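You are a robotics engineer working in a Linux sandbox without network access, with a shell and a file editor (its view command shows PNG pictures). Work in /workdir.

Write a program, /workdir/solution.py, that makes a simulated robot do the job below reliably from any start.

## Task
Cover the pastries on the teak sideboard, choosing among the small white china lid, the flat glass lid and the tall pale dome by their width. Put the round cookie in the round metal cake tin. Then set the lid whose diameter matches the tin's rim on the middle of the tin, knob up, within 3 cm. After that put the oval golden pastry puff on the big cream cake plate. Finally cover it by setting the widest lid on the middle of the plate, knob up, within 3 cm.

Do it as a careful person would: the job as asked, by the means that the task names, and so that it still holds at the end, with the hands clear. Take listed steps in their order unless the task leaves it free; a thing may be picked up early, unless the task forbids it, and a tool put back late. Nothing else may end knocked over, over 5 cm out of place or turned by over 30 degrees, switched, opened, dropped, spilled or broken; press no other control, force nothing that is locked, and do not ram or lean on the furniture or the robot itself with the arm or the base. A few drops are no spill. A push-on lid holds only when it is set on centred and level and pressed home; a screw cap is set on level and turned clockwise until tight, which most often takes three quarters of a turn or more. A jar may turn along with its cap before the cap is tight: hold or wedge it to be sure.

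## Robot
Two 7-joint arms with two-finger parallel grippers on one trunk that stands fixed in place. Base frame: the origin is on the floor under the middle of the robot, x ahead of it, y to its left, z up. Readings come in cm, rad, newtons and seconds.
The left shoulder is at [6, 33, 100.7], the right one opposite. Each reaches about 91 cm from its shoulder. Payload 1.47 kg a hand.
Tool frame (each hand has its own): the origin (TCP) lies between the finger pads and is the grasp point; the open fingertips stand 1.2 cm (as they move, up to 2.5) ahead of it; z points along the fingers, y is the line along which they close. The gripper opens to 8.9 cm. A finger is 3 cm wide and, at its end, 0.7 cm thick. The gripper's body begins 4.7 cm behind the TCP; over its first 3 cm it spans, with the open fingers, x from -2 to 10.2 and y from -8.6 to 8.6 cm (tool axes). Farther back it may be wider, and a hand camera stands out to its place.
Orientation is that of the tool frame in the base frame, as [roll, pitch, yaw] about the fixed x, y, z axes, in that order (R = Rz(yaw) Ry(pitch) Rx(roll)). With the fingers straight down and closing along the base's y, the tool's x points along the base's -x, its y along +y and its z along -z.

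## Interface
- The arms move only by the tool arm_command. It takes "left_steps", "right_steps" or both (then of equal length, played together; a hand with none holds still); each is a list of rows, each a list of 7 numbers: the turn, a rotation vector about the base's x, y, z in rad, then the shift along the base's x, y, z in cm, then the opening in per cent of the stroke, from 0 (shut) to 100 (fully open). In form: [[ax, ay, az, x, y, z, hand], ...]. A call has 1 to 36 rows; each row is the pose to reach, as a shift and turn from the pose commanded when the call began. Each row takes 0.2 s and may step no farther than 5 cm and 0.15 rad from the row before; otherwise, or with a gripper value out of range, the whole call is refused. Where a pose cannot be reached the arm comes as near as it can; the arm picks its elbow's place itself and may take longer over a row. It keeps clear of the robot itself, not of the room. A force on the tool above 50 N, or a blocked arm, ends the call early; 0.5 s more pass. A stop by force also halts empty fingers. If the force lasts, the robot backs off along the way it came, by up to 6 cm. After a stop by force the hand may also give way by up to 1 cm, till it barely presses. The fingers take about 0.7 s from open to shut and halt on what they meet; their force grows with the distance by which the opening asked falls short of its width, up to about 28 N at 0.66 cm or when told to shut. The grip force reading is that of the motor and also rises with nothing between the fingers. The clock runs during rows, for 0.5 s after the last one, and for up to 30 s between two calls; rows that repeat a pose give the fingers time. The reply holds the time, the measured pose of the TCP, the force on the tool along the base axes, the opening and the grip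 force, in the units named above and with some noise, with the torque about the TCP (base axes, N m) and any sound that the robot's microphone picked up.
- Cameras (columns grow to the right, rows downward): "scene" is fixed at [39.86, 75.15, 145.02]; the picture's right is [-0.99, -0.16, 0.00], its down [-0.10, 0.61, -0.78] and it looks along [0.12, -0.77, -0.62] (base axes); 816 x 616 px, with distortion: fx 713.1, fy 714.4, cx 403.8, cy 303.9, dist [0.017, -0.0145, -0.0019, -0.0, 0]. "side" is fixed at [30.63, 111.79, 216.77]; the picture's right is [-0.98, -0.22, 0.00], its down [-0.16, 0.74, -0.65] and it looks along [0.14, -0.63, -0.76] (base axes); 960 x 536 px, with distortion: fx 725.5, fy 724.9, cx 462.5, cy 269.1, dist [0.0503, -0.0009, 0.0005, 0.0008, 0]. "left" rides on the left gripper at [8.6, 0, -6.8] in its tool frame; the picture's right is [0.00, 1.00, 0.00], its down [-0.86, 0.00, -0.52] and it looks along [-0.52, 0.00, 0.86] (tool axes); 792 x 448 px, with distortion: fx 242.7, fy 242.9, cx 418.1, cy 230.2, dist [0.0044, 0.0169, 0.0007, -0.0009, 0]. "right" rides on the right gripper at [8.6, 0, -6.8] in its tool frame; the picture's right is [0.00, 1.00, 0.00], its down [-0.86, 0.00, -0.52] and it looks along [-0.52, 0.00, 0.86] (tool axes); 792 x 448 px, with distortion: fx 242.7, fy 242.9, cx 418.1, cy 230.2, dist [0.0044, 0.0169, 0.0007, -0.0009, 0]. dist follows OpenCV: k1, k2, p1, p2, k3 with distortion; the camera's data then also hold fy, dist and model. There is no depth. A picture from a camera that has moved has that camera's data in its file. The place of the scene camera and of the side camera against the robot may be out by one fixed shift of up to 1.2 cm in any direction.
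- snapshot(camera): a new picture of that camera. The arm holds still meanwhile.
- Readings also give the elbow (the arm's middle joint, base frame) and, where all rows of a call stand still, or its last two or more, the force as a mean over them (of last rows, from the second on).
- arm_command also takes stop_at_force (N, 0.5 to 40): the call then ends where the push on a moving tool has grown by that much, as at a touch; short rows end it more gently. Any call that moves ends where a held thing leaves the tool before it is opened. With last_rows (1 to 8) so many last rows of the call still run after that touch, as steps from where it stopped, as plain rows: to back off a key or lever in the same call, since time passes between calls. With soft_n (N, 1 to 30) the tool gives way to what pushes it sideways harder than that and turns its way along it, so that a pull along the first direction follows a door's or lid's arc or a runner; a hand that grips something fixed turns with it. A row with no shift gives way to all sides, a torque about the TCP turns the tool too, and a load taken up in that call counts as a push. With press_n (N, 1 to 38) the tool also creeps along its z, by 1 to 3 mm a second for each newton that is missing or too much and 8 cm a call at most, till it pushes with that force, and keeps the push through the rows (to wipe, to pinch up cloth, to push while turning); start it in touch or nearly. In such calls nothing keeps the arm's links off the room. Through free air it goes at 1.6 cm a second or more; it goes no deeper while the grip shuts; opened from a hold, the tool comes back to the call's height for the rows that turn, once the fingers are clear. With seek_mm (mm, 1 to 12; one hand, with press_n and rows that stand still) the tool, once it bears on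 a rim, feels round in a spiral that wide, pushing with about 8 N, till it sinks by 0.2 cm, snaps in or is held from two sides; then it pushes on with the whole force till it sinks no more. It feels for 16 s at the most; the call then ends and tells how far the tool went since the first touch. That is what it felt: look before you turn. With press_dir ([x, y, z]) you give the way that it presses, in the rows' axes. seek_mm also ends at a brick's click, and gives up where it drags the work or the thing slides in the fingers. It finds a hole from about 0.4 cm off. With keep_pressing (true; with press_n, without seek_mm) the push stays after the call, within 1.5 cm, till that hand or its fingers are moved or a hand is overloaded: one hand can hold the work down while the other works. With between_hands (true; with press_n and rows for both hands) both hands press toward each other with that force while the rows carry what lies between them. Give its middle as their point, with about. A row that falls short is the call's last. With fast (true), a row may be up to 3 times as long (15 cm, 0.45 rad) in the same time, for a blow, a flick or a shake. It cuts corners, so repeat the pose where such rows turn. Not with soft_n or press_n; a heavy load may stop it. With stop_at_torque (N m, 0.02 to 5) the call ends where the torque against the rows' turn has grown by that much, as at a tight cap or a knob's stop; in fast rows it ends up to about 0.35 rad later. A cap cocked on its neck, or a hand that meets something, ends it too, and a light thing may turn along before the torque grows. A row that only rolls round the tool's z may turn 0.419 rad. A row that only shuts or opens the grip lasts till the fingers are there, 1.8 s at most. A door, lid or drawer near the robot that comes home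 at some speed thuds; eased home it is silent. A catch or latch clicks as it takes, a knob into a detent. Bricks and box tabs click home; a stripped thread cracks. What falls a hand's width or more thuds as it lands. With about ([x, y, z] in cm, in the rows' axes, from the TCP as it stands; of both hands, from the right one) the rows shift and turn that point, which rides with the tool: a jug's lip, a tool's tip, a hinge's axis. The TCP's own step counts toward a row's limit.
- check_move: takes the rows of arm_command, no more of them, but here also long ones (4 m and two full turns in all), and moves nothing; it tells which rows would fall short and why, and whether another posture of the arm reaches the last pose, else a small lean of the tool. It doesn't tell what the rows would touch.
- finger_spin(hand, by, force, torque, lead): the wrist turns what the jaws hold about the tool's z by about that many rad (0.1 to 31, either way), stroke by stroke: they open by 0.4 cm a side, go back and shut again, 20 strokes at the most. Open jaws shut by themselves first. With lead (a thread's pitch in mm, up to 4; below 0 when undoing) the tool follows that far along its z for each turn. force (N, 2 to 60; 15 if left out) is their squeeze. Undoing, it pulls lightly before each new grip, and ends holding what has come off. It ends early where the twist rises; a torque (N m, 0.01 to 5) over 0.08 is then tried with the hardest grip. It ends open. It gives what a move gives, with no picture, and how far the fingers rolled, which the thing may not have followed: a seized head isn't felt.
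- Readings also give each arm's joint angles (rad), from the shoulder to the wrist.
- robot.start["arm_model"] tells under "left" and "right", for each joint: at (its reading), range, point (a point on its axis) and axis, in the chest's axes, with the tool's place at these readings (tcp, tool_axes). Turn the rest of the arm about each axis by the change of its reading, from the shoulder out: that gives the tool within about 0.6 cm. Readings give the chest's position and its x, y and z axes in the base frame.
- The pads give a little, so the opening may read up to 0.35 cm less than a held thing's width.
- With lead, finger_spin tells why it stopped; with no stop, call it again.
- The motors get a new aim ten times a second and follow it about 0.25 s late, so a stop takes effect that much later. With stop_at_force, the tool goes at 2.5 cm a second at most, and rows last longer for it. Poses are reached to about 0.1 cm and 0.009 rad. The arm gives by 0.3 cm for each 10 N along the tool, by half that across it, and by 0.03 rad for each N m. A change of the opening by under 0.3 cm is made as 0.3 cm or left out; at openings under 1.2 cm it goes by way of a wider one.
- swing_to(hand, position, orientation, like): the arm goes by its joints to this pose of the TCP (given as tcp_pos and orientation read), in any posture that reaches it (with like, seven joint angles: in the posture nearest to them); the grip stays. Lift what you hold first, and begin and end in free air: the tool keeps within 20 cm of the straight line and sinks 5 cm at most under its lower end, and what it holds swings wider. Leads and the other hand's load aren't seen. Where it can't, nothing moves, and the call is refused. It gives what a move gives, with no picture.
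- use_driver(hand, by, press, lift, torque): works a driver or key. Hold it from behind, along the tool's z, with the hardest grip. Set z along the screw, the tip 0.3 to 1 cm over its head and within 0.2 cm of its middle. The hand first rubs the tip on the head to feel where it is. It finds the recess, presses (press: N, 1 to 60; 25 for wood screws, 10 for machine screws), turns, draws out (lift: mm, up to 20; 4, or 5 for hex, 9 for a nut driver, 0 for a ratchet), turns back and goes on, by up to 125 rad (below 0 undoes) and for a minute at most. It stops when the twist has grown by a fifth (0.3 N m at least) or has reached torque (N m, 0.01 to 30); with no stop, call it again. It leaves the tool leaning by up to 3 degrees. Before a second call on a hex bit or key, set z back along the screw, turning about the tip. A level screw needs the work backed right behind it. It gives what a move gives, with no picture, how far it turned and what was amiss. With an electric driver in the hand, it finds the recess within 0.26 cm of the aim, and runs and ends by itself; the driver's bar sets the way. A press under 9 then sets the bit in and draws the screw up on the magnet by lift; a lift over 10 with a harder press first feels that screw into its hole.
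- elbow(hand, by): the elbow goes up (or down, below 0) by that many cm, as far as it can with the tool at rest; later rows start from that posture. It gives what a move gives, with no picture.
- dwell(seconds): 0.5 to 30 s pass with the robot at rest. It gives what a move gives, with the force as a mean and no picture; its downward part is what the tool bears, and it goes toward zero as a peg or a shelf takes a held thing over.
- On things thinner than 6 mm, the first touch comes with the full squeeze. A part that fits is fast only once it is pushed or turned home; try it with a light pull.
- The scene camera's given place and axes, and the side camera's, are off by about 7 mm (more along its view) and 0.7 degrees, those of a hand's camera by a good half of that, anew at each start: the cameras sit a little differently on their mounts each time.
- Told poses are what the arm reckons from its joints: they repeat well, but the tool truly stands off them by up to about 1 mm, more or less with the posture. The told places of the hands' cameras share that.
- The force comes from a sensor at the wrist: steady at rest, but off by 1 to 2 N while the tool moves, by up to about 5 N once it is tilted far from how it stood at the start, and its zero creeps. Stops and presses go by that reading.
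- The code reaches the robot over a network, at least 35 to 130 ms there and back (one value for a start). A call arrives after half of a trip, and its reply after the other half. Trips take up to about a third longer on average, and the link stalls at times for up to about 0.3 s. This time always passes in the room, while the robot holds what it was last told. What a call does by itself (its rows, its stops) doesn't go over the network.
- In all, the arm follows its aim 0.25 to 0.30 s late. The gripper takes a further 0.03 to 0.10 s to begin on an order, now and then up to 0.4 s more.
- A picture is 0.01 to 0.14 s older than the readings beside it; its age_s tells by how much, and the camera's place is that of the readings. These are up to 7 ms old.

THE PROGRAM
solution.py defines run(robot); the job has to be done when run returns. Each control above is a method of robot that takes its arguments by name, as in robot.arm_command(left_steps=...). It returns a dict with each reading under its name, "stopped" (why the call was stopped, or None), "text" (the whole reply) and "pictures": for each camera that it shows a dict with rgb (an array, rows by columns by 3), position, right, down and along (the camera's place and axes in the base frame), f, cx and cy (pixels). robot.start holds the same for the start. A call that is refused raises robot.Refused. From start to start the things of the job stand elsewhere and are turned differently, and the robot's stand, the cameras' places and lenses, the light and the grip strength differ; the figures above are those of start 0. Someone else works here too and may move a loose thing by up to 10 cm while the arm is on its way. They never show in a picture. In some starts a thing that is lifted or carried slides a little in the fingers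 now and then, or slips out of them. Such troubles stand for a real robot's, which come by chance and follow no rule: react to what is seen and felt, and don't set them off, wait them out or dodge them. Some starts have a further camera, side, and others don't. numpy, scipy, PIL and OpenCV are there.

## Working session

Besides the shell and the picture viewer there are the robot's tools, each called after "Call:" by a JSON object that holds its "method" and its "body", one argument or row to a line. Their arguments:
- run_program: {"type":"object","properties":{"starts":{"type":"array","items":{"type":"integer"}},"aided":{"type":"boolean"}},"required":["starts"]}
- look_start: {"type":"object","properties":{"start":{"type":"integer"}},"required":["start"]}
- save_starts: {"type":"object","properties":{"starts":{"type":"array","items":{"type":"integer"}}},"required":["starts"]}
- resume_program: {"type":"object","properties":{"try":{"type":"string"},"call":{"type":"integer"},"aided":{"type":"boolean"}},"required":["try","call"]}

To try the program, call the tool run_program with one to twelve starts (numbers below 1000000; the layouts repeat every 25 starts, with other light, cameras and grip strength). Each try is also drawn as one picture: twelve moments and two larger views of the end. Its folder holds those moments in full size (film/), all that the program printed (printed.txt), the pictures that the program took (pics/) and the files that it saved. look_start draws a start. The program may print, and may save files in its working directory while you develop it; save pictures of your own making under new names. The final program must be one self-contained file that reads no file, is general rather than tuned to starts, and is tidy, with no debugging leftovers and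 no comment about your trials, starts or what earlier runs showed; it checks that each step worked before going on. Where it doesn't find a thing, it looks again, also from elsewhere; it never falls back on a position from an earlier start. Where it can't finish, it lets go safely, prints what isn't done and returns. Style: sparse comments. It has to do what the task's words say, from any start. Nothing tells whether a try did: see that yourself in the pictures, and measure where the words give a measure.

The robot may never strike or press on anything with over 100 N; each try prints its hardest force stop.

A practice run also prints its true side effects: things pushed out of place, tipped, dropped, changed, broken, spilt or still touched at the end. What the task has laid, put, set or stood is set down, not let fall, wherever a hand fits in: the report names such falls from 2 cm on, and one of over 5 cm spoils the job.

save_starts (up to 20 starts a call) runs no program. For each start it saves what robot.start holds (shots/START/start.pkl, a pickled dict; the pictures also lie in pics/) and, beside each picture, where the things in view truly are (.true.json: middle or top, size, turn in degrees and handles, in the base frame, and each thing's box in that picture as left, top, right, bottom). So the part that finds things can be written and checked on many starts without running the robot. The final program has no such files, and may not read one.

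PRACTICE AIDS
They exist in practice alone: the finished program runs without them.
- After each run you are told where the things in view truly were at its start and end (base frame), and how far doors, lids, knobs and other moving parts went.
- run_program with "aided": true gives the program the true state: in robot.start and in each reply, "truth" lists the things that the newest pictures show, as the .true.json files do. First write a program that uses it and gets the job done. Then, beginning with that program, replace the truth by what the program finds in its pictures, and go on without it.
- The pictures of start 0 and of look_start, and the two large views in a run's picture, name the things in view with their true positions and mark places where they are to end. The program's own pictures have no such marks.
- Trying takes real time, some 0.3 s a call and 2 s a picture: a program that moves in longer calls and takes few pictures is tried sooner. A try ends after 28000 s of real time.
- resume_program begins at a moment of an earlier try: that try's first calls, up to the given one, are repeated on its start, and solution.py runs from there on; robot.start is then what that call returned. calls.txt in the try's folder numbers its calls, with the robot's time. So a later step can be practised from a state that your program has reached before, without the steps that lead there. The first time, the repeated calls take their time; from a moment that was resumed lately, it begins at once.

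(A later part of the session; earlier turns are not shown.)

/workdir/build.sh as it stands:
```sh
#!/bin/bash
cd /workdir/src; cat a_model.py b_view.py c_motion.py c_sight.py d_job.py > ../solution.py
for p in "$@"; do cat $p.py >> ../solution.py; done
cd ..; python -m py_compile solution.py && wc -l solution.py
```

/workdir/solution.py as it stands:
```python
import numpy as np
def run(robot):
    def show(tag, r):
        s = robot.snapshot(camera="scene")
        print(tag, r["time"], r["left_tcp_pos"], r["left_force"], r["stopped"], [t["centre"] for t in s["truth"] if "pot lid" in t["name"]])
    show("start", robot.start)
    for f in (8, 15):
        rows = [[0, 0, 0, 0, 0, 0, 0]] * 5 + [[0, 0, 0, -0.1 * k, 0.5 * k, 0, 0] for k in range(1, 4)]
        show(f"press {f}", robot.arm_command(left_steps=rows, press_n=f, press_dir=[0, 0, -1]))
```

```bash
cd /workdir && cat src/c_sight.py; cat src/dev.py src/aided_tail.py src/inject.py src/exp4.py
```

```text
class Sight(Body):
    """Finds the room and the things in it."""

    def __init__(self, robot):
        super().__init__(robot)
        self.cameras = [camera for camera in robot.start["pictures"] if camera not in HANDS]
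        self.gains = {camera: white_balance(picture) for camera, picture in robot.start["pictures"].items()}
        self.errors = {camera: np.zeros(3) for camera in self.gains}
        self.trust, self.held = dict.fromkeys(HANDS, 0.4), None

    def view(self, camera, picture=None):
        view = View(picture or self.robot.snapshot(camera=camera)["pictures"][camera], self.gains[camera])
        if camera in HANDS:
            if self.trust[camera] < 0.85 and not self.held:
                self.align_with_fingers(camera, view)
            view.eye += tool_axes(self.pose(camera)) @ self.errors[camera]
        else:
            view.eye += self.errors[camera]
        for hand in HANDS:
            middles, radii = self.bulk(hand)
            view.blank(middles, radii + (0.1 if hand == camera else 1))
        return view

    def align_with_fingers(self, hand, view):
        """Learn how a hand's camera sits on its mount from where it sees the fingers."""
        pose, gap, layer = self.pose(hand), self.gap(hand), view.layer("black")
        finger = across(FINGER, 0.075, 5) + [0, gap / 2, fingertip(gap)]
        points = np.r_[finger, finger * [1, -1, 1]]

        def cost(errors):
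            return 0.02 * (errors ** 2).sum(1) - view.match(layer, (points - errors[:, None, None]) @ tool_axes(pose).T + pose[:3])

        error, value = search(cost, [-1.3] * 3, [1.3] * 3, size=192, rounds=7)
        if -value > self.trust[hand]:
            self.errors[hand], self.trust[hand] = error, -value

    def align_with_things(self, camera, view):
        """Learn the error of a fixed camera from the things that a hand's camera has placed."""
        layers = {thing: view.layer(thing.colour) for thing in self.things if thing.at is not None}

        def cost(errors, slack):
            shifts = np.c_[errors, np.zeros((len(errors), 4))]
            return -sum(view.likeness(layer, thing, thing.state() - shifts, slack) for thing, layer in layers.items())

        rough, _ = search(lambda errors: cost(errors, 0.9), [-3.5] * 3, [3.5] * 3)
        self.errors[camera], _ = search(lambda errors: cost(errors, 0), rough - 1.5, rough + 1.5, size=64, rounds=5)
        view.eye += self.errors[camera]

    def find_room(self, views):
        """Match the furniture's edges; a trial gives the sideboard's middle, and its heading in degrees."""
        layers = [(view, view.layer(kind), edges) for view in views for kind, edges in LANDMARKS.items()]

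        def cost(trials, spread, count):
            turns = Rotation.from_euler("z", -trials[:, 2:], degrees=True).as_matrix()[:, None]
            middles = bundle(trials[:, 0], trials[:, 1], TOP)[:, None, None]
            return -sum(len(edges) * view.match(layer, (across(edges, spread, count) - MIDDLE) @ turns + middles)
                        for view, layer, edges in layers)

        if self.room:
            best = np.array([*self.room.to_base(MIDDLE)[:2], np.degrees(self.room.heading)])
        else:
            best, _ = search(lambda trials: cost(trials, 3, 4), [35, -55, -65], [90, 55, 65], size=2048, rounds=3)
        for spread in (1, 0.3):
            reach = spread * np.array([6, 9, 7])
            best, _ = search(lambda trials: cost(trials, spread, 10), best - reach, best + reach)
        heading = np.radians(best[2])
        self.room = Room(*best[:2] - Rotation.from_euler("z", heading).apply(MIDDLE)[:2], heading)

    def resting(self, thing, trials):
        """The states in which the thing comes to rest at these places: level, or leaning on another thing.

        The heights and leans of the trials are corrections, which count only where it may lie askew.
        """
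        rests, radius = np.zeros((len(trials), 7)), thing.radius
        for under in self.things:
            if (thing.pinch and not under.lost and under not in (thing, self.held and self.held.thing)
                    and under.radius > max(4, 0.8 * radius) and (thing.at is None or under.at[2] < thing.at[2] + 0.5)):
                x, y = (under.at[:2] - trials[:, :2]).T
                away, rise = np.hypot(x, y) + 1e-6, under.seat(thing)[2] - TOP
                hollow = thing.height > 3
                pivot = (away ** 2 + radius ** 2 - under.radius ** 2) / (2 * away) if hollow else away - under.radius
                slope = np.where(pivot < 0, 0, np.minimum(rise / (radius + np.abs(pivot)), 0.8))
                height, angle = np.where(pivot < 0, rise, radius * slope), np.arcsin(slope)
                higher = (pivot < (0.9 * radius if thing.knob else 0)) & (height > rests[:, 2])
                rests[higher] = bundle(0, 0, height, 0, angle * y / away, -angle * x / away, 0)[higher]
        states = trials + rests + [0, 0, TOP, 0, 0, 0, 0]
        level = (np.hypot(rests[:, 4], rests[:, 5]) == 0) & (not thing.tumbled())
        states[level] -= trials[level] * [0, 0, 1, 0, 1, 1, 0]
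        states[:, 2] = np.maximum(states[:, 2], TOP + radius * np.sin(np.hypot(states[:, 4], states[:, 5])))
        return states

    def guesses(self, thing):
        """Trials spread over the sideboard, or round the thing's last place."""
        yaws = np.arange(4 if thing.oval else 1) * np.pi / 4
        depth, along, yaw = (part.ravel() for part in np.meshgrid(np.arange(2, 46), np.arange(88), yaws))
        trials = np.c_[self.room.to_base(bundle(depth, along, 0)), bundle(yaw, 0, 0, 1)]
        return trials if thing.lost else trials[np.linalg.norm(trials[:, :2] - thing.at[:2], axis=1) < 16]

    def fit(self, thing, views, measure=False):
        """The state in which the thing is seen best, how well, and how well it is seen at its last place."""
        alike = [thing.colour] if thing.colour == "golden" or thing.tumbled() else ["grey", "pale"]
        rivals = [item for item in self.things if item is not thing and not item.lost and not item.floor
                  and (item.colour in alike or self.held and item is self.held.thing)]
        layers = [view.layer(thing.colour, rivals) for view in views]

        def cost(trials, slack=0):
            states = self.resting(thing, trials)
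            seen = np.array([view.likeness(layer, thing, states, slack) for view, layer in zip(views, layers)])
            return ((trials * [0, 0, 0.1, 0, 1, 1, 0]) ** 2).sum(1) - (seen * np.abs(seen)).sum(0)

        def refined(trial):
            leaning = self.resting(thing, trial[None] + [0, 0, 0, 0, 0.01, 0, 0])[0, 4:6].any()
            reach = np.array([1.5, 1.5, 2 * leaning, 0.5 * thing.oval, 0.2 * leaning, 0.2 * leaning, 0.08 * measure])
            return search(cost, trial - reach, trial + reach, trial, size=8 * np.count_nonzero(reach) ** 2 + 16, rounds=6)

        fits, before, doubt = [], 0, np.array([0.35, 0.35, 0, 0, 0, 0, 0])
        if thing.at is not None:
            last = thing.state() * [1, 1, 0, 1, 0, 0, 1]
            last[4:6] = 0 if thing.lost else thing.lean - self.resting(thing, last[None])[0, 4:6]
            fits, before = [refined(last)], search(cost, last - doubt, last + doubt, size=16, rounds=1)[1]
            if thing.lost and thing.tumbled():
                reach = np.array([10, 10, 1, 0, 0.4, 0.4, 0])
                fits.append(refined(search(lambda trials: cost(trials, 0.7), last - reach, last + reach, size=768)[0]))
        if thing.lost or fits[0][1] > -0.3 * len(views):
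            trials = self.guesses(thing)
            rough = cost(trials, 0.45 + 0.05 * thing.radius) if len(trials) else []
            for _ in range(min(4, len(trials))):
                peak = trials[rough.argmin()]
                rough[np.linalg.norm(trials[:, :2] - peak[:2], axis=1) < 2.5] = np.inf
                fits.append(refined(peak))
        best, value = min(fits, key=lambda fit: fit[1])
        return self.resting(thing, best[None])[0], *np.sqrt(np.maximum(0, [-value, -before]))

    def find(self, thing, views, measure=False):
        """Update where the thing lies, and if asked its width; False if it is not seen."""
        state, clearness, _ = self.fit(thing, views, measure)
        if clearness > SEEN:
            thing.settle(state)
            if measure:
                thing.width = 2 * thing.rings[0][1] * state[6]
        return clearness > SEEN

    def check(self, thing, views):
        """Update the place of a thing that may be half hidden, but only if it is seen better elsewhere; gives its shift."""
        (state, clearness, before), place = self.fit(thing, views), thing.at
        least, lead = (0.2, 0.1) if len(views) > 1 and thing.colour != "golden" else (0.45, 0.2)
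        if clearness > max(least, before + lead):
            thing.settle(state)
        return np.linalg.norm(thing.at - place)

    def check_others(self, thing, views):
        """Check all other things that lie in the open; gives the largest shift."""
        known, shifts = [item for item in self.things if not item.lost], [0]
        for item in known:
            hidden = any(cover.at[2] + cover.height > item.at[2] + item.height
                         and np.linalg.norm((cover.at - item.at)[:2]) < cover.radius - 2 for cover in known)
            if item is not thing and not hidden:
                shifts.append(self.check(item, views))
        return max(shifts)

    def views(self):
        return [self.view(camera) for camera in (self.hand, *self.cameras)]

    def seek(self, thing, measure=False):
        """Look for a thing over the whole sideboard, from one place after another."""
        thing.lost = True
        stations = [] if thing.at is None else [np.append(self.room.from_base(thing.at)[:2], TOP)]
        for station in stations + [MIDDLE + shift for shift in ([0, 0, 0], [0, -20, 0], [0, 25, 0], [12, -5, 0])]:
            try:
                self.watch(self.room.to_base(station), 34)
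            except Stuck:
                continue
            if self.find(thing, self.views(), measure):
                return True
        return False

    def survey(self):
        """Find the room and the things in the first pictures, then measure them from above."""
        first = {camera: self.view(camera, picture) for camera, picture in self.robot.start["pictures"].items()}
        self.find_room(first.values())
        for thing in reversed(self.things):
            self.find(thing, first.values())
        middle = np.mean([thing.at for thing in self.things if thing.floor and not thing.lost] or [self.room.to_base(MIDDLE)], 0)
        self.hand = min(HANDS, key=lambda hand: np.linalg.norm(middle - self.arms[hand].points[0]))
        self.watch(self.room.to_base(MIDDLE), 38)
        above = self.view(self.hand)
        missing = [thing for thing in reversed(self.things) if not self.find(thing, [above], measure=True)]
        for camera in self.cameras:
            self.align_with_things(camera, first[camera])
        self.find_room([above, *first.values()])
        for thing in missing:
            self.seek(thing, measure=True)


# ---- development only ----
import pickle, time, builtins
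np.set_printoptions(precision=2, suppress=True, linewidth=200)
ARM_MODEL = {'left': {'at': [0.8676, -0.30264, -0.21555, 1.80868, -0.06336, 1.62909, -2.48378], 'range': [[-3.05433, 3.05433], [-2.02458, 2.05949], [-3.05433, 3.05433], [-0.05236, 3.15905], [-3.05433, 3.05433], [-1.65806, 3.10669], [-3.05433, 3.05433]], 'point': [[6.0, 33.0, 0.0], [6.0, 33.0, 0.0], [0.35, 39.66, 27.97], [4.38, 36.65, 29.5], [31.38, 16.41, 39.21], [31.38, 16.41, 39.21], [37.39, 11.76, 29.5]], 'axis': [[0.0, 0.0, -1.0], [0.7628, 0.6466, 0.0], [0.1927, -0.2273, -0.9546], [0.6132, 0.7874, -0.0637], [-0.7899, 0.6104, -0.058], [0.6115, 0.7913, -0.0005], [0.0005, 0.0003, 1.0]], 'slides': [False, False, False, False, False, False, False], 'tcp': [37.38, 11.76, 14.52], 'tool_axes': [[-1.0, 0.0001, 0.0005], [0.0001, 1.0, -0.0003], [-0.0005, -0.0003, -1.0]]}, 'right': {'at': [0.98489, -0.48014, -0.33982, 2.03331, -0.15446, 1.56486, -2.45987], 'range': [[-3.05433, 3.05433], [-2.02458, 2.05949], [-3.05433, 3.05433], [-0.05236, 3.15905], [-3.05433, 3.05433], [-1.65806, 3.10669], [-3.05433, 3.05433]], 'point': [[6.0, -33.0, 0.0], [6.0, -33.0, 0.0], [-1.48, -44.28, 25.99], [2.4, -41.59, 28.27], [29.78, -20.9, 35.73], [29.78, -20.9, 35.73], [35.68, -16.11, 26.03]], 'axis': [[0.0, 0.0, 1.0], [-0.8332, 0.553, 0.0], [-0.2554, -0.3849, 0.8869], [-0.6221, 0.7677, 0.154], [0.7764, 0.6303, -0.0059], [-0.6303, 0.7764, 0.0002], [-0.0001, 0.0002, -1.0]], 'slides': [False, False, False, False, False, False, False], 'tcp': [35.68, -16.11, 11.05], 'tool_axes': [[-1.0, -0.0002, 0.0001], [-0.0002, 1.0, 0.0002], [-0.0001, 0.0002, -1.0]]}}
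TRUE = {"cookie": "cashew cookie", "puff": "curry puff", "tin": "round cake tin", "plate": "cake plate", "glass lid": "glass pot lid", "dome": "cake dome", "china lid": "china mug lid"}
TRUTH, LOG = {}, []
def print(*a):
    builtins.print(*a, file=open("trace.txt", "a"))
    if str(a[0])[:4] in ("Tryi", "Stop", "DRAW", "SEEK", "DROP"): builtins.print(*a)
class Spy:
    def __init__(self, robot):
        self.robot, self.start, self.Refused, self.n = robot, dict(robot.start), robot.Refused, 0
        if "arm_model" not in self.start:
            self.start.update(arm_model=ARM_MODEL, pictures={})
            for c in ("scene", "left", "right"): self.start["pictures"][c] = self.snapshot(camera=c)["pictures"][c]
        if NO_SIDE: self.start["pictures"] = {c: p for c, p in self.start["pictures"].items() if c != "side"}
        self.note(robot.start)
    def note(self, reply):
        for t in reply.get("truth") or []: TRUTH[t["name"]] = t
        return reply
    def snapshot(self, **k):
        self.n += 1
        return self.note(self.robot.snapshot(**k))
    def arm_command(self, **k):
        self.n += 1
        return self.robot.arm_command(**k)
def wrap_(cls, name):
    def deco(f):
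        old = getattr(cls, name)
        setattr(cls, name, lambda self, *a, **k: f(old, self, *a, **k))
    return deco
@wrap_(Body, "send")
def _(old, self, hand, rows, **g):
    stopped = old(self, hand, rows, **g); r, p = self.reading, self.pose(hand)
    print(f"#{self.robot.n} {r['time']:.1f} {hand[0]} n{len(rows)} {p[:3]} {np.degrees(p[3:]).round()} F{r[hand + '_force']} gap {r[hand + '_finger_gap']} {r[hand + '_finger_force']}N {(stopped or '')[8:110]} {r.get('heard') or ''}")
    return stopped
@wrap_(Sight, "view")
def _(old, self, camera, picture=None):
    start = picture is not None
    picture = picture or self.robot.snapshot(camera=camera)["pictures"][camera]
    LOG.append(dict(cam=camera, n=self.robot.n, start=start, pic={k: v for k, v in picture.items() if k != "rgb"}, held=self.held and self.held.thing.name, truth=dict(TRUTH), errors=dict(self.errors), room=self.room and (*self.room.corner[:2], self.room.heading),
                    known={t.name: (t.at is not None and t.state(), t.lost) for t in self.things}, reading={k: v for k, v in self.reading.items() if k not in ("pictures", "truth", "arm_model")}))
    pickle.dump(LOG, open("views.pkl", "wb"))
    return old(self, camera, picture)
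@wrap_(Sight, "fit")
def _(old, self, thing, views, measure=False):
    t0 = time.process_time(); s, c, b = old(self, thing, views, measure); t = TRUTH.get(TRUE[thing.name])
    print(f"   FIT {thing.name} v{len(views)} #{self.robot.n} {c:.2f} (was {b:.2f}) {s[:3]} yaw {np.degrees(s[3]):.0f} lean {np.degrees(s[4:6]).round()} moved {thing.at is not None and np.linalg.norm(s[:3] - thing.at):.1f}",
          f"err {np.linalg.norm((s[:3] + tipping(s[4:6]) @ [0, 0, t['size'][2] / 2]) - t['centre']):.1f} tilt {t['tilt']}" if t else "", f"cpu {time.process_time() - t0:.1f}")
    return s, c, b
@wrap_(Sight, "seek")
def _(old, self, thing, measure=False):
    print("SEEK", thing.name); return old(self, thing, measure)
@wrap_(Job, "draw_out")
def _(old, self, thing, goal):
    print("DRAW", thing.name, thing.at, goal); return old(self, thing, goal)
@wrap_(Sight, "survey")
def _(old, self):
    old(self); print("ROOM", self.room.corner, np.degrees(self.room.heading).round(1), self.errors, self.trust, [t.width and round(t.width, 1) for t in self.things])
_run = run
def run(robot):
    _run(Spy(robot))
NO_SIDE = False


_plan = Job.plan_grip
def plan_grip(self, hand, thing, goal, path, size):
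    t0 = time.process_time(); g, v = _plan(self, hand, thing, goal, path, size)
    print(f"PLAN {thing.name} {hand} cost {v:.1f} hd {np.degrees(g.heading):.0f} tilt {np.degrees(g.tilt):.0f} roll {np.degrees(g.roll):.0f} swing {np.degrees(g.swing):.0f} short {g.short:.1f} aside {g.aside[:2]} span {g.span:.1f} skew {np.degrees(wrap(2 * (g.heading - thing.yaw)) / 2):.0f} V {(path[:, :2] - thing.at[:2]).ravel().round(1)} H {self.arch(thing, path[-1], goal).round()} cpu {time.process_time() - t0:.2f}")
    if v > 40:
        keys = np.stack([self.pose(hand), g.hover(), *(g.pose(p) for p in (thing.at, *path)), *self.way_over(g, g.pose(path[-1]), path[-1], goal)])[None]
        arm = self.arms[hand]; skip = between(keys[:, :2], 9, .5).shape[1] - 1; P = between(keys, 9, .5)
        fr, miss = arm.follow(self.joints(hand), P); mid, rad = arm.spheres([f[:, skip:] for f in fr], np.reshape(thing.opening(g.heading), (1, 1))); out = []
        for i, gp in enumerate(self.room.gaps(mid, self.solids(thing))):
            c = (outside(*gp) - rad)[0]; k = np.unravel_index(c.argmin(), c.shape)
            if c.min() < 1.5: out.append(f"s{i}:{c.min():.1f}@{k[0]}/b{k[1]}")
        print("PLAN    binds", *out, "miss", miss[0, skip:].max().round(2), "@", miss[0, skip:].argmax(), "of", P.shape[1] - skip)
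    return g, v
Job.plan_grip = plan_grip

_choose = Job.choose_grip
def choose_grip(self, thing, goal):
    g, v = _choose(self, thing, goal); print(f"CHOSE {thing.name} {g.hand[0]}{v:.0f}" + "!" * bool(g.shaky())); return g, v
Job.choose_grip = choose_grip


# development only: let each thing go once on its way, to practise the recovery
DROP = {}
_send = Body.send
def send(self, hand, rows, **guard):
    grip = self.held
    if not DROP:
        rng = np.random.default_rng(int(abs(self.robot.start["left_tcp_pos"][0]) * 1000) + SALT)
        DROP.update({n: rng.uniform(*r) for n, r in {"cookie": (6, 24), "glass lid": (15, 52), "puff": (15, 68), "dome": (14, 62)}.items()})
        DROP.update(zip(list(DROP), PLACES.get(self.robot.start['left_tcp_pos'][0], [])))
    if grip and self.holds(grip) and DROP[grip.thing.name] < 999 and not guard:
        gone = np.cumsum(np.linalg.norm(np.diff(rows[:, 3:], axis=0, prepend=np.zeros((1, 3))), axis=1))
        if gone[-1] > DROP[grip.thing.name]:
            k = int(np.argmax(gone > DROP[grip.thing.name])); DROP[grip.thing.name] = 9999
            rows = np.r_[rows, [rows[-1]] * 3][:k + 3]; op = np.full(len(rows), self.asked[hand] / STROKE * 100); op[k:] = min(100, (self.gap(hand) + 0.9) / STROKE * 100)
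            self.reading = self.robot.arm_command(**{hand + "_steps": np.c_[rows, op].tolist()})
            print("DROP", grip.thing.name, self.held_at(grip)); _send(self, hand, np.zeros((1, 6)))
            return "the held thing left the tool"
        DROP[grip.thing.name] -= gone[-1]
    return _send(self, hand, rows, **guard)
Body.send = send
SALT = 0
PLACES = {37.38: [9999, 9999, 40.0, 36.0], 37.65: [9999, 9999, 68.0, 62.0], 36.12: [12.0, 30.0, 22.0, 28.0], 38.24: [9999, 9999, 55.0, 48.0]}


def do(self):
    self.survey()
    cookie, puff, tin, plate, china, glass, dome = self.things
    for thing, shift in ((glass, [-1, 5, 0]), (puff, [4, 2, 0]), (cookie, [3, -2, 0]), (glass, [2, -4, 0])):
        goal = thing.at + self.room.turn @ shift
        try: self.draw_out(thing, goal)
        except Stuck as e: print("Trying", e)
        self.find(thing, self.views()); print("DRAWN", thing.name, goal, TRUTH[TRUE[thing.name]]["centre"])
Job.do = do
```

```bash
cd /workdir && ./build.sh && cat fq.sh tr.sh && cat fake.py && ls runs | tail -5
```

```text
1126 solution.py
#!/bin/bash
export OMP_NUM_THREADS=1 OPENBLAS_NUM_THREADS=1
cd /workdir; python fake.py -q "$@" $(seq 0 12) > /tmp/f1.txt 2>&1 & python fake.py -q "$@" $(seq 13 24) > /tmp/f2.txt 2>&1; wait; cat /tmp/f1.txt /tmp/f2.txt | paste - - | sed 's/  */ /g; s/\t//; s/glass lid/gl/g; s/cookie/ck/g; s/[(),'"'"']/ /g; s/  */ /g'
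#!/bin/bash
# short digest of a trace
for r in "$@"; do echo "== $r"; awk '/^CHOSE/ || /^DROP/ || /^Try/ || /^Stop/ || /^DRAW/ || /^SEEK/ {print substr($0,1,130)} /FIT/ { m=0; for(i=1;i<=NF;i++){ if($i=="moved") m=$(i+1); } c=0; for(i=1;i<=NF;i++) if($i=="(was") c=$(i-1); if (m>1.5 && c>0.33 && $0 !~ /#0 /) print substr($0,1,150) } /^#/ { if (($0 ~ /gap/) && ($0 ~ / n1 /) ) { g=$0; sub(/.*gap /,"",g); split(g,a," "); f=a[2]+0; if (f>1.5) print $1, "close", a[1], a[2] } if ($0 ~ /left the|blocked|fell|above 50|exceed/) print substr($0,1,170) }' runs/$r/trace.txt; done
"""Kinematic stand-in for the simulator: fake.py [-m SEED] [-q] starts..."""
import sys,time,copy,os,io,contextlib,re,numpy as np
from lib_dev import load
from data import module,true_room,TRUE,base
from scipy.spatial.transform import Rotation as Rot
K={}; exec(open('/workdir/parts/kin0.py').read(),K)
class Fake:
    class Refused(Exception): pass
    def __init__(s,n,M):
        s.M=M; st,th=load(n); s.start=dict(st); s.room=M['Room'](*true_room(th)); s.true={}
        S=dict(zip(TRUE,[None,None,(59,0),(63,25),(79,1),(72.7,-19),(52,42)]))
        for t in M['known_things']():
            if S[t.name]: t.at=s.room.to_base([S[t.name][0]-45.5,S[t.name][1]+30.7,83])
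            else: t.at=np.r_[th[TRUE[t.name]]['centre'][:2],83]; t.yaw=np.radians(th[TRUE[t.name]]['yaw'])
            s.true[t.name]=t
        s.k={h:K['Kin'](st,h) for h in('left','right')}; s.q={h:np.array(st[h+'_joint angles']) for h in s.k}; s.g={h:8.88 for h in s.k}; s.held={h:None for h in s.k}; s.t=0
        s.arms={h:M['Arm'](st,h) for h in s.k}; s.worst={}; s.job=None
    def low(s,k,v,*tag):
        if v<s.worst.get(k,(99,))[0]: s.worst[k]=(round(float(v),1),*tag)
    def read(s,stop=None):
        r={'time':s.t,'stopped':stop}
        for h in s.k:
            p,R,_,_=s.k[h].fk(s.q[h]); r[h+'_tcp_pos']=p[0].tolist(); r[h+'_orientation']=Rot.from_matrix(R[0]).as_euler('xyz').tolist(); r[h+'_joint angles']=s.q[h].tolist(); r[h+'_finger_gap']=round(s.g[h],2); r[h+'_finger_force']=8*bool(s.held[h])
        return r
    def arm_command(s,left_steps=None,right_steps=None,stop_at_force=None,press_n=None,press_dir=None):
        h='left' if left_steps else 'right'; rows=np.array(left_steps or right_steps); k=s.k[h]; p0,R0=[a[0] for a in k.fk(s.q[h])[:2]]; M=s.M; stop=None
        assert len(rows)<=36; prev=np.zeros(7); j=s.job
        for row in rows:
            assert np.linalg.norm(row[3:6]-prev[3:6])<=5 and (Rot.from_rotvec(row[:3])*Rot.from_rotvec(prev[:3]).inv()).magnitude()<=.15,(row,prev)
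            if press_n: s.drag.at=s.drag.at+(row-prev)[3:6]*[1,1,0]
            s.t+=max(.2,np.linalg.norm(row[3:6]-prev[3:6])/2.5 if stop_at_force else 0); prev=row
            s.q[h]=k.ik(p0+row[3:6],Rot.from_rotvec(row[:3]).as_matrix()@R0,s.q[h],6)[0][0]; p,R=[a[0] for a in k.fk(s.q[h])[:2]]
            g=row[6]/100*8.88; tip=p+R[:,2]*M['fingertip'](s.g[h]); hd=np.arctan2(R[1,0],R[0,0])
            if s.held[h] and g>s.g[h]+.01: s.held[h]=None
            if not s.held[h]:
                if g<s.g[h]-.2:
                    for t in s.true.values():
                        if t.pinch and np.linalg.norm(t.at+[0,0,t.pinch[2]]-p)<3 and g<t.span(hd): s.held[h]=(t,R.T@(t.at+[0,0,t.pinch[2]]-p),t.yaw-hd); g=t.span(hd)
                s.g[h]=g
            else:
                t,o,y=s.held[h]; t.at=p+R@o-[0,0,t.pinch[2]]; t.yaw=hd+y; s.low('brink',s.room.from_base(t.at)[0],t.name)
                if stop_at_force and t.at[2]<{'cookie':83.3,'glass lid':89}.get(t.name,84.1): stop='touch'
            if stop_at_force and tip[2]-1.5*abs(R[2,0])<83: stop='touch'
            if stop_at_force and s.g[h]<.1:
                for t in s.true.values():
                    if np.linalg.norm((t.at-tip)[:2])<t.radius+1 and tip[2]-1.5*abs(R[2,0])<t.at[2]+t.height: stop='touch'; s.drag=t
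            mid,rad=s.arms[h].spheres(s.arms[h].forward(s.q[h][None]),s.g[h]); cl=[(M['outside'](*gp)-rad).min() for gp in s.room.gaps(mid,s.room.furniture)]
            s.low('furn',min(cl),int(np.argmin(cl)),'b%d'%np.argmin((M['outside'](*list(s.room.gaps(mid,s.room.furniture))[int(np.argmin(cl))])-rad)),getattr(s,'target','-'),'t%.0f'%s.t,'held'*bool(s.held[h]))
            for t in s.true.values():
                if t is not s.true.get(getattr(s,'target',None)): s.low('thing',min((M['outside'](*gp)-rad).min() for gp in s.room.gaps(mid,np.array(t.solids()))),t.name)
            o=M['other'](h); m2,r2=s.arms[o].spheres(s.arms[o].forward(s.q[o][None]),s.g[o]); s.low('arm',(np.linalg.norm(mid[0][:,None]-m2[0],axis=2)-rad[:,None]-r2).min())
            if stop: break
        s.t+=.6; return s.read(stop)
    def shove(s,name,rng):
        t=s.true[name]
        for _ in range(200):
            a=rng.uniform(0,7); d=rng.uniform(5,10)*np.array([np.cos(a),np.sin(a),0]); ok=True
            for f in np.linspace(.2,1,5):
                q=t.at+f*d; u,v,_=s.room.from_base(q)
                ok&=1.5+t.radius*.7<u<(46 if t.height<3 else 38.5)-t.radius and v>t.radius and all(np.linalg.norm((q-o.at)[:2])>t.radius+o.radius+.3 for o in s.true.values() if o is not t)
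            if ok: t.at=t.at+d; t.yaw+=rng.uniform(-.3,.3); return f"shove {name} to {s.room.from_base(t.at)[:2].round(1)}"
if __name__=='__main__':
    A=sys.argv[1:]; seed=int(A.pop(A.index('-m')+1)) if '-m' in A else None
    for n in [int(a) for a in A if a[0]!='-']:
        M=module('a_model','b_view','c_motion','c_sight','d_job'); M['time']=time; exec(open('/workdir/src/aided_tail.py').read(),M); r=Fake(n,M); J=M['Job']; rng=np.random.default_rng([n,seed or 0]); shoved=set()
        J.view=lambda *a:None; J.fit=lambda self,t,*a:(r.true[t.name].state(),1,1 if t.at is not None and np.linalg.norm(t.at-r.true[t.name].at)<.5 else 0)
        J.find_room=lambda self,v:setattr(self,'room',r.room); J.align_with_things=lambda *a:None
        ap=J.approach
        def approach(self,g):
            if seed is not None and g.thing.name not in shoved: shoved.add(g.thing.name); print('PLAN',r.shove(g.thing.name,rng))
            return ap(self,g)
        J.approach=approach; br=J.try_once
        def once(self,t,*a): r.target=t.name; return br(self,t,*a)
        J.try_once=once; do=J.draw_out
        def draw(self,t,g): print('PLAN DRAW'); return do(self,t,g)
        cl=J.clearing
        def clearing(self,t): g=cl(self,t); print(f'PLAN CLEAR {t.name} {np.linalg.norm(g-t.at):.0f}'); return g
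        J.clearing=clearing
        J.draw_out=draw
        j=J(r); r.job=j; t0=time.process_time(); o=io.StringIO()
        try:
            with contextlib.redirect_stdout(o): j.do()
        except M["Stuck"] as e: o.write(f'STUCK {e}\n')
        L=[re.sub(r' cpu .*|aside \[.*?\] |PLAN ','',l) for l in o.getvalue().splitlines()]
        print(f'== {n} t={r.t:.0f} cpu={time.process_time()-t0:.0f}',*(f"{k}{v}" for k,v in r.worst.items()))
        if '-q' in A:
            print('     ',*(l.replace('CHOSE ','')+' |' for l in L if l[:4] in('CHOS','DRAW','STUC','Tryi','CLEA')))
        else: print('\n'.join(L))
019_start13
019_start3
020_start0
021_start25
022_start25
```

Call:
{"method": "run_program", "body": {
  "starts": [200,212,219]
}}

```text
start 200: the program ran to its end; ended at 165 s after 136 calls; force stops 0; side effects: none; picture: runs/023_start200/film.png
truly, at the start (base frame, cm): cashew cookie middle [53.1, -13.7, 83.4], turned 81.0 degrees; round cake tin middle [59.0, 0.0, 86.0], turned -90.0 degrees; glass pot lid middle [79.0, 1.0, 85.2], turned -90.0 degrees; curry puff middle [50.3, -23.5, 84.3], turned -128.0 degrees; cake plate middle [63.0, 25.0, 83.9], turned -90.0 degrees; cake dome middle [72.7, -19.0, 89.5], turned -90.0 degrees; china mug lid middle [52.0, 42.0, 84.5], turned -90.0 degrees
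truly, at the end (base frame, cm): cashew cookie middle [59.0, 0.1, 83.7], turned 83.0 degrees; round cake tin middle [59.0, 0.0, 86.0], turned -90.0 degrees; glass pot lid middle [58.9, 0.2, 91.2], turned -86.0 degrees; cake plate middle [63.0, 25.0, 83.9], turned -90.0 degrees; cake dome middle [63.3, 25.0, 90.5], turned -88.0 degrees; big black oven door middle [48.0, -57.4, 103.1], turned to 0.0 degrees (shut 0.0, open 88.0); pink towel middle [56.4, -61.0, 117.3], its own corners [[46.1, -29.0, 103.6], [47.1, -95.9, 104.9], [77.2, -93.3, 113.3], [77.1, -29.3, 113.0]], 68% lying open; back blind slat middle [87.0, 2.2, 145.5], turned to 0.0 degrees (shut -2.0, open 70.0); back blind slat middle [87.0, 9.9, 145.5], turned to 0.0 degrees (shut -2.0, open 70.0)
truly, parts that move: big black oven door turns from 0 (shut) to 88 (open) degrees: 0 at the start, 0 to 0 on the way, 0 at the end; back blind slat turns from -2 (shut) to 70 (open) degrees: 0 at the start, 0 to 0 on the way, 0 at the end; back blind slat turns from -2 (shut) to 70 (open) degrees: 0 at the start, 0 to 0 on the way, 0 at the end; teak sideboard eighth door turns from 0 (shut) to 100 (open) degrees: 0 at the start, 0 to 0 on the way, 0 at the end; back blind slat turns from -2 (shut) to 70 (open) degrees: 0 at the start, 0 to 0 on the way, 0 at the end; back blind slat turns from -2 (shut) to 70 (open) degrees: 0 at the start, 0 to 0 on the way, 0 at the end; back blind slat turns from -2 (shut) to 70 (open) degrees: 0 at the start, 0 to 0 on the way, 0 at the end
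Trying again: the puff slipped out

start 212: the program ran to its end; ended at 174 s after 134 calls; force stops 0; side effects: none; picture: runs/023_start212/film.png
truly, at the start (base frame, cm): cashew cookie middle [55.9, -22.0, 83.4], turned -104.0 degrees; round cake tin middle [59.0, -5.0, 86.0], turned -90.0 degrees; glass pot lid middle [79.0, -4.0, 85.2], turned -90.0 degrees; curry puff middle [49.3, -25.7, 84.3], turned -80.0 degrees; cake plate middle [63.0, 20.0, 83.9], turned -90.0 degrees; cake dome middle [72.7, -24.0, 89.5], turned -90.0 degrees; china mug lid middle [52.0, 37.0, 84.5], turned -90.0 degrees; drinking glass middle [61.0, 45.0, 88.8], turned -90.0 degrees
truly, at the end (base frame, cm): cashew cookie middle [59.2, -4.7, 83.7], turned -104.0 degrees; round cake tin middle [59.0, -5.0, 86.0], turned -90.0 degrees; glass pot lid middle [59.2, -4.8, 91.2], turned -90.0 degrees; cake plate middle [62.6, 20.6, 83.9], turned -89.0 degrees; cake dome middle [62.9, 20.8, 90.5], turned -89.0 degrees; big black oven door middle [48.0, -62.3, 103.1], turned to 0.0 degrees (shut 0.0, open 88.0); pink towel middle [56.4, -66.0, 117.3], its own corners [[45.9, -33.8, 103.7], [47.1, -100.9, 104.9], [77.2, -98.2, 113.3], [77.1, -34.3, 113.0]], 69% lying open; back blind slat middle [87.0, -2.8, 145.5], turned to 0.0 degrees (shut -2.0, open 70.0); back blind slat middle [87.0, 4.9, 145.5], turned to 0.0 degrees (shut -2.0, open 70.0)
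truly, parts that move: big black oven door turns from 0 (shut) to 88 (open) degrees: 0 at the start, 0 to 0 on the way, 0 at the end; back blind slat turns from -2 (shut) to 70 (open) degrees: 0 at the start, 0 to 0 on the way, 0 at the end; back blind slat turns from -2 (shut) to 70 (open) degrees: 0 at the start, 0 to 0 on the way, 0 at the end; teak sideboard eighth door turns from 0 (shut) to 100 (open) degrees: 0 at the start, 0 to 0 on the way, 0 at the end
Trying again: the glass lid slipped out

start 219: the program ran to its end; ended at 183 s after 136 calls; force stops 0; side effects: none; picture: runs/023_start219/film.png
truly, at the start (base frame, cm): cashew cookie middle [65.7, -14.2, 83.4], turned 70.0 degrees; round cake tin middle [69.0, 0.0, 86.0], turned -90.0 degrees; glass pot lid middle [89.0, 1.0, 85.2], turned -90.0 degrees; curry puff middle [64.0, -25.0, 84.3], turned -90.0 degrees; cake plate middle [73.0, 25.0, 83.9], turned -90.0 degrees; cake dome middle [82.7, -19.0, 89.5], turned -90.0 degrees
truly, at the end (base frame, cm): cashew cookie middle [69.0, 0.0, 83.7], turned 108.0 degrees; round cake tin middle [69.0, 0.0, 86.0], turned -90.0 degrees; glass pot lid middle [68.9, 0.2, 91.2], turned -87.0 degrees; curry puff middle [73.1, 24.6, 85.1], turned 26.0 degrees; cake plate middle [73.0, 25.0, 83.9], turned -90.0 degrees; cake dome middle [73.2, 24.9, 90.5], turned -19.0 degrees; china mug lid middle [62.0, 42.0, 84.5], turned -90.0 degrees
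truly, parts that move: big black oven door turns from 0 (shut) to 88 (open) degrees: 0 at the start, 0 to 0 on the way, 0 at the end; teak sideboard eighth door turns from 0 (shut) to 100 (open) degrees: 0 at the start, 0 to 0 on the way, 0 at the end
```

View /workdir/runs/023_start212/film.png

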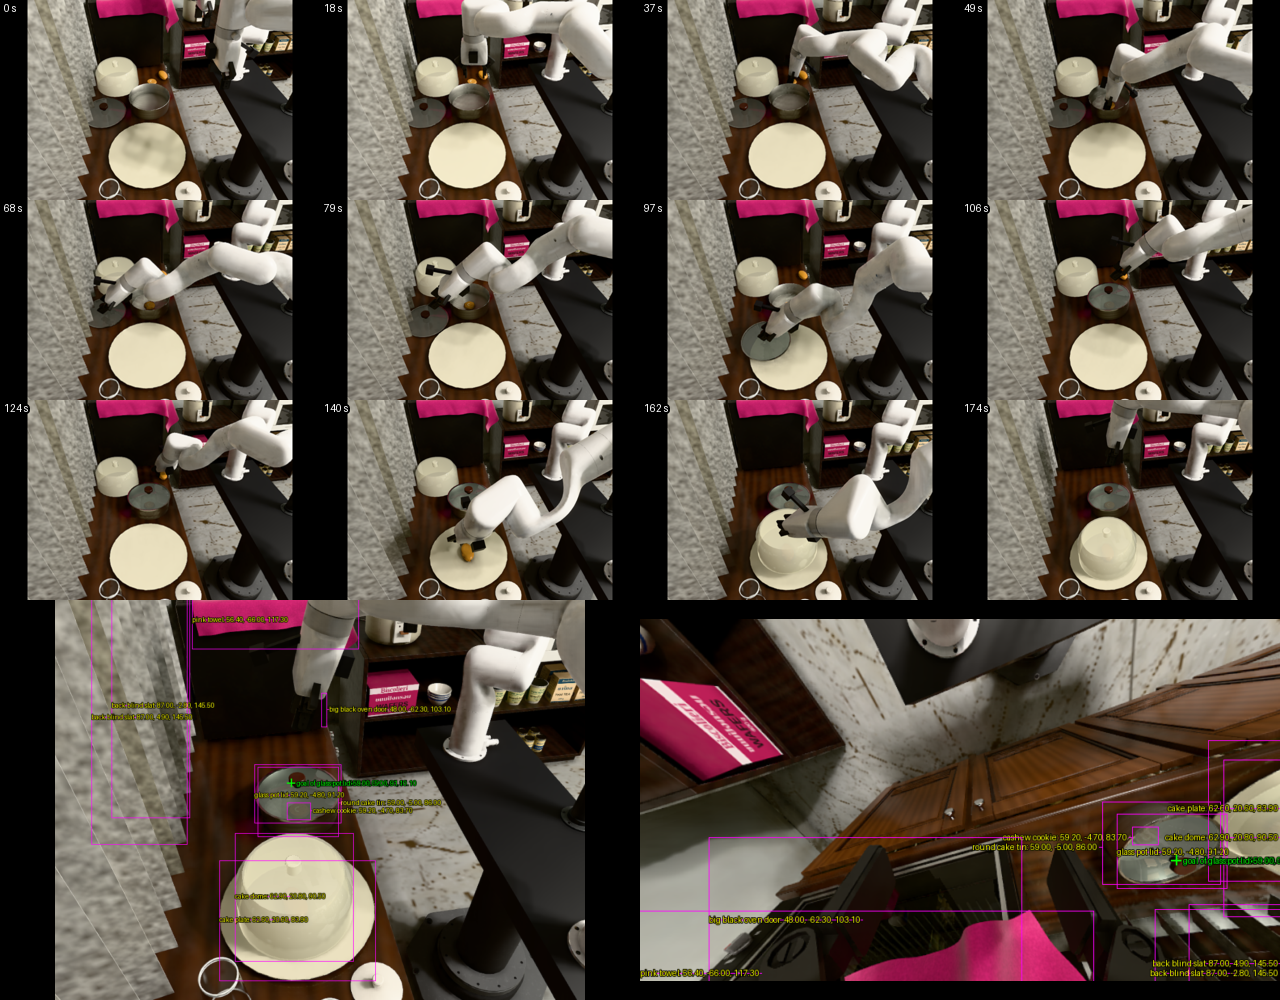

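```bash
cd /workdir && cp solution.py bak/solution_023.py && cp -r src bak/src_023 && ls runs/023_start212 runs/023_start212/film && cut -c1-170 runs/023_start212/calls.txt | sed -n 30,85p
```

```text
runs/023_start212:
calls.txt
film
film.png
pics
printed.txt
solution.py

runs/023_start212/film:
00_0s.png
01_18s.png
02_37s.png
03_49s.png
04_68s.png
05_79s.png
06_97s.png
07_106s.png
08_124s.png
09_140s.png
10_162s.png
11_174s.png
30 50.5 s arm_command
31 51.9 s arm_command
32 52.0 s snapshot
33 52.1 s snapshot
34 52.2 s snapshot
35 57.8 s arm_command
36 61.3 s arm_command
37 61.4 s snapshot
38 61.5 s snapshot
39 61.7 s snapshot
40 66.3 s arm_command
41 66.4 s snapshot
42 68.5 s arm_command
43 68.6 s snapshot
44 68.7 s snapshot
45 68.8 s snapshot
46 71.7 s arm_command
47 73.5 s arm_command
48 75.4 s arm_command
49 77.4 s arm_command
50 78.8 s arm_command
51 78.8 s snapshot
52 79.0 s snapshot
53 79.1 s snapshot
54 82.7 s arm_command
55 82.8 s snapshot
56 82.9 s snapshot
57 83.1 s snapshot
58 87.2 s arm_command
59 87.2 s snapshot
60 89.3 s arm_command
61 89.4 s snapshot
62 89.5 s snapshot
63 89.7 s snapshot
64 92.7 s arm_command
65 93.9 s arm_command
66 96.9 s arm_command
67 99.8 s arm_command
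68 99.9 s snapshot
69 100.0 s snapshot
70 100.2 s snapshot
71 101.2 s arm_command
72 103.6 s arm_command
73 104.8 s arm_command
74 106.1 s arm_command
75 106.2 s snapshot
76 106.3 s snapshot
77 106.5 s snapshot
78 110.4 s arm_command
79 110.5 s snapshot
80 110.7 s snapshot
81 110.8 s snapshot
82 115.2 s arm_command
83 115.3 s snapshot
84 117.4 s arm_command
85 117.5 s snapshot
```

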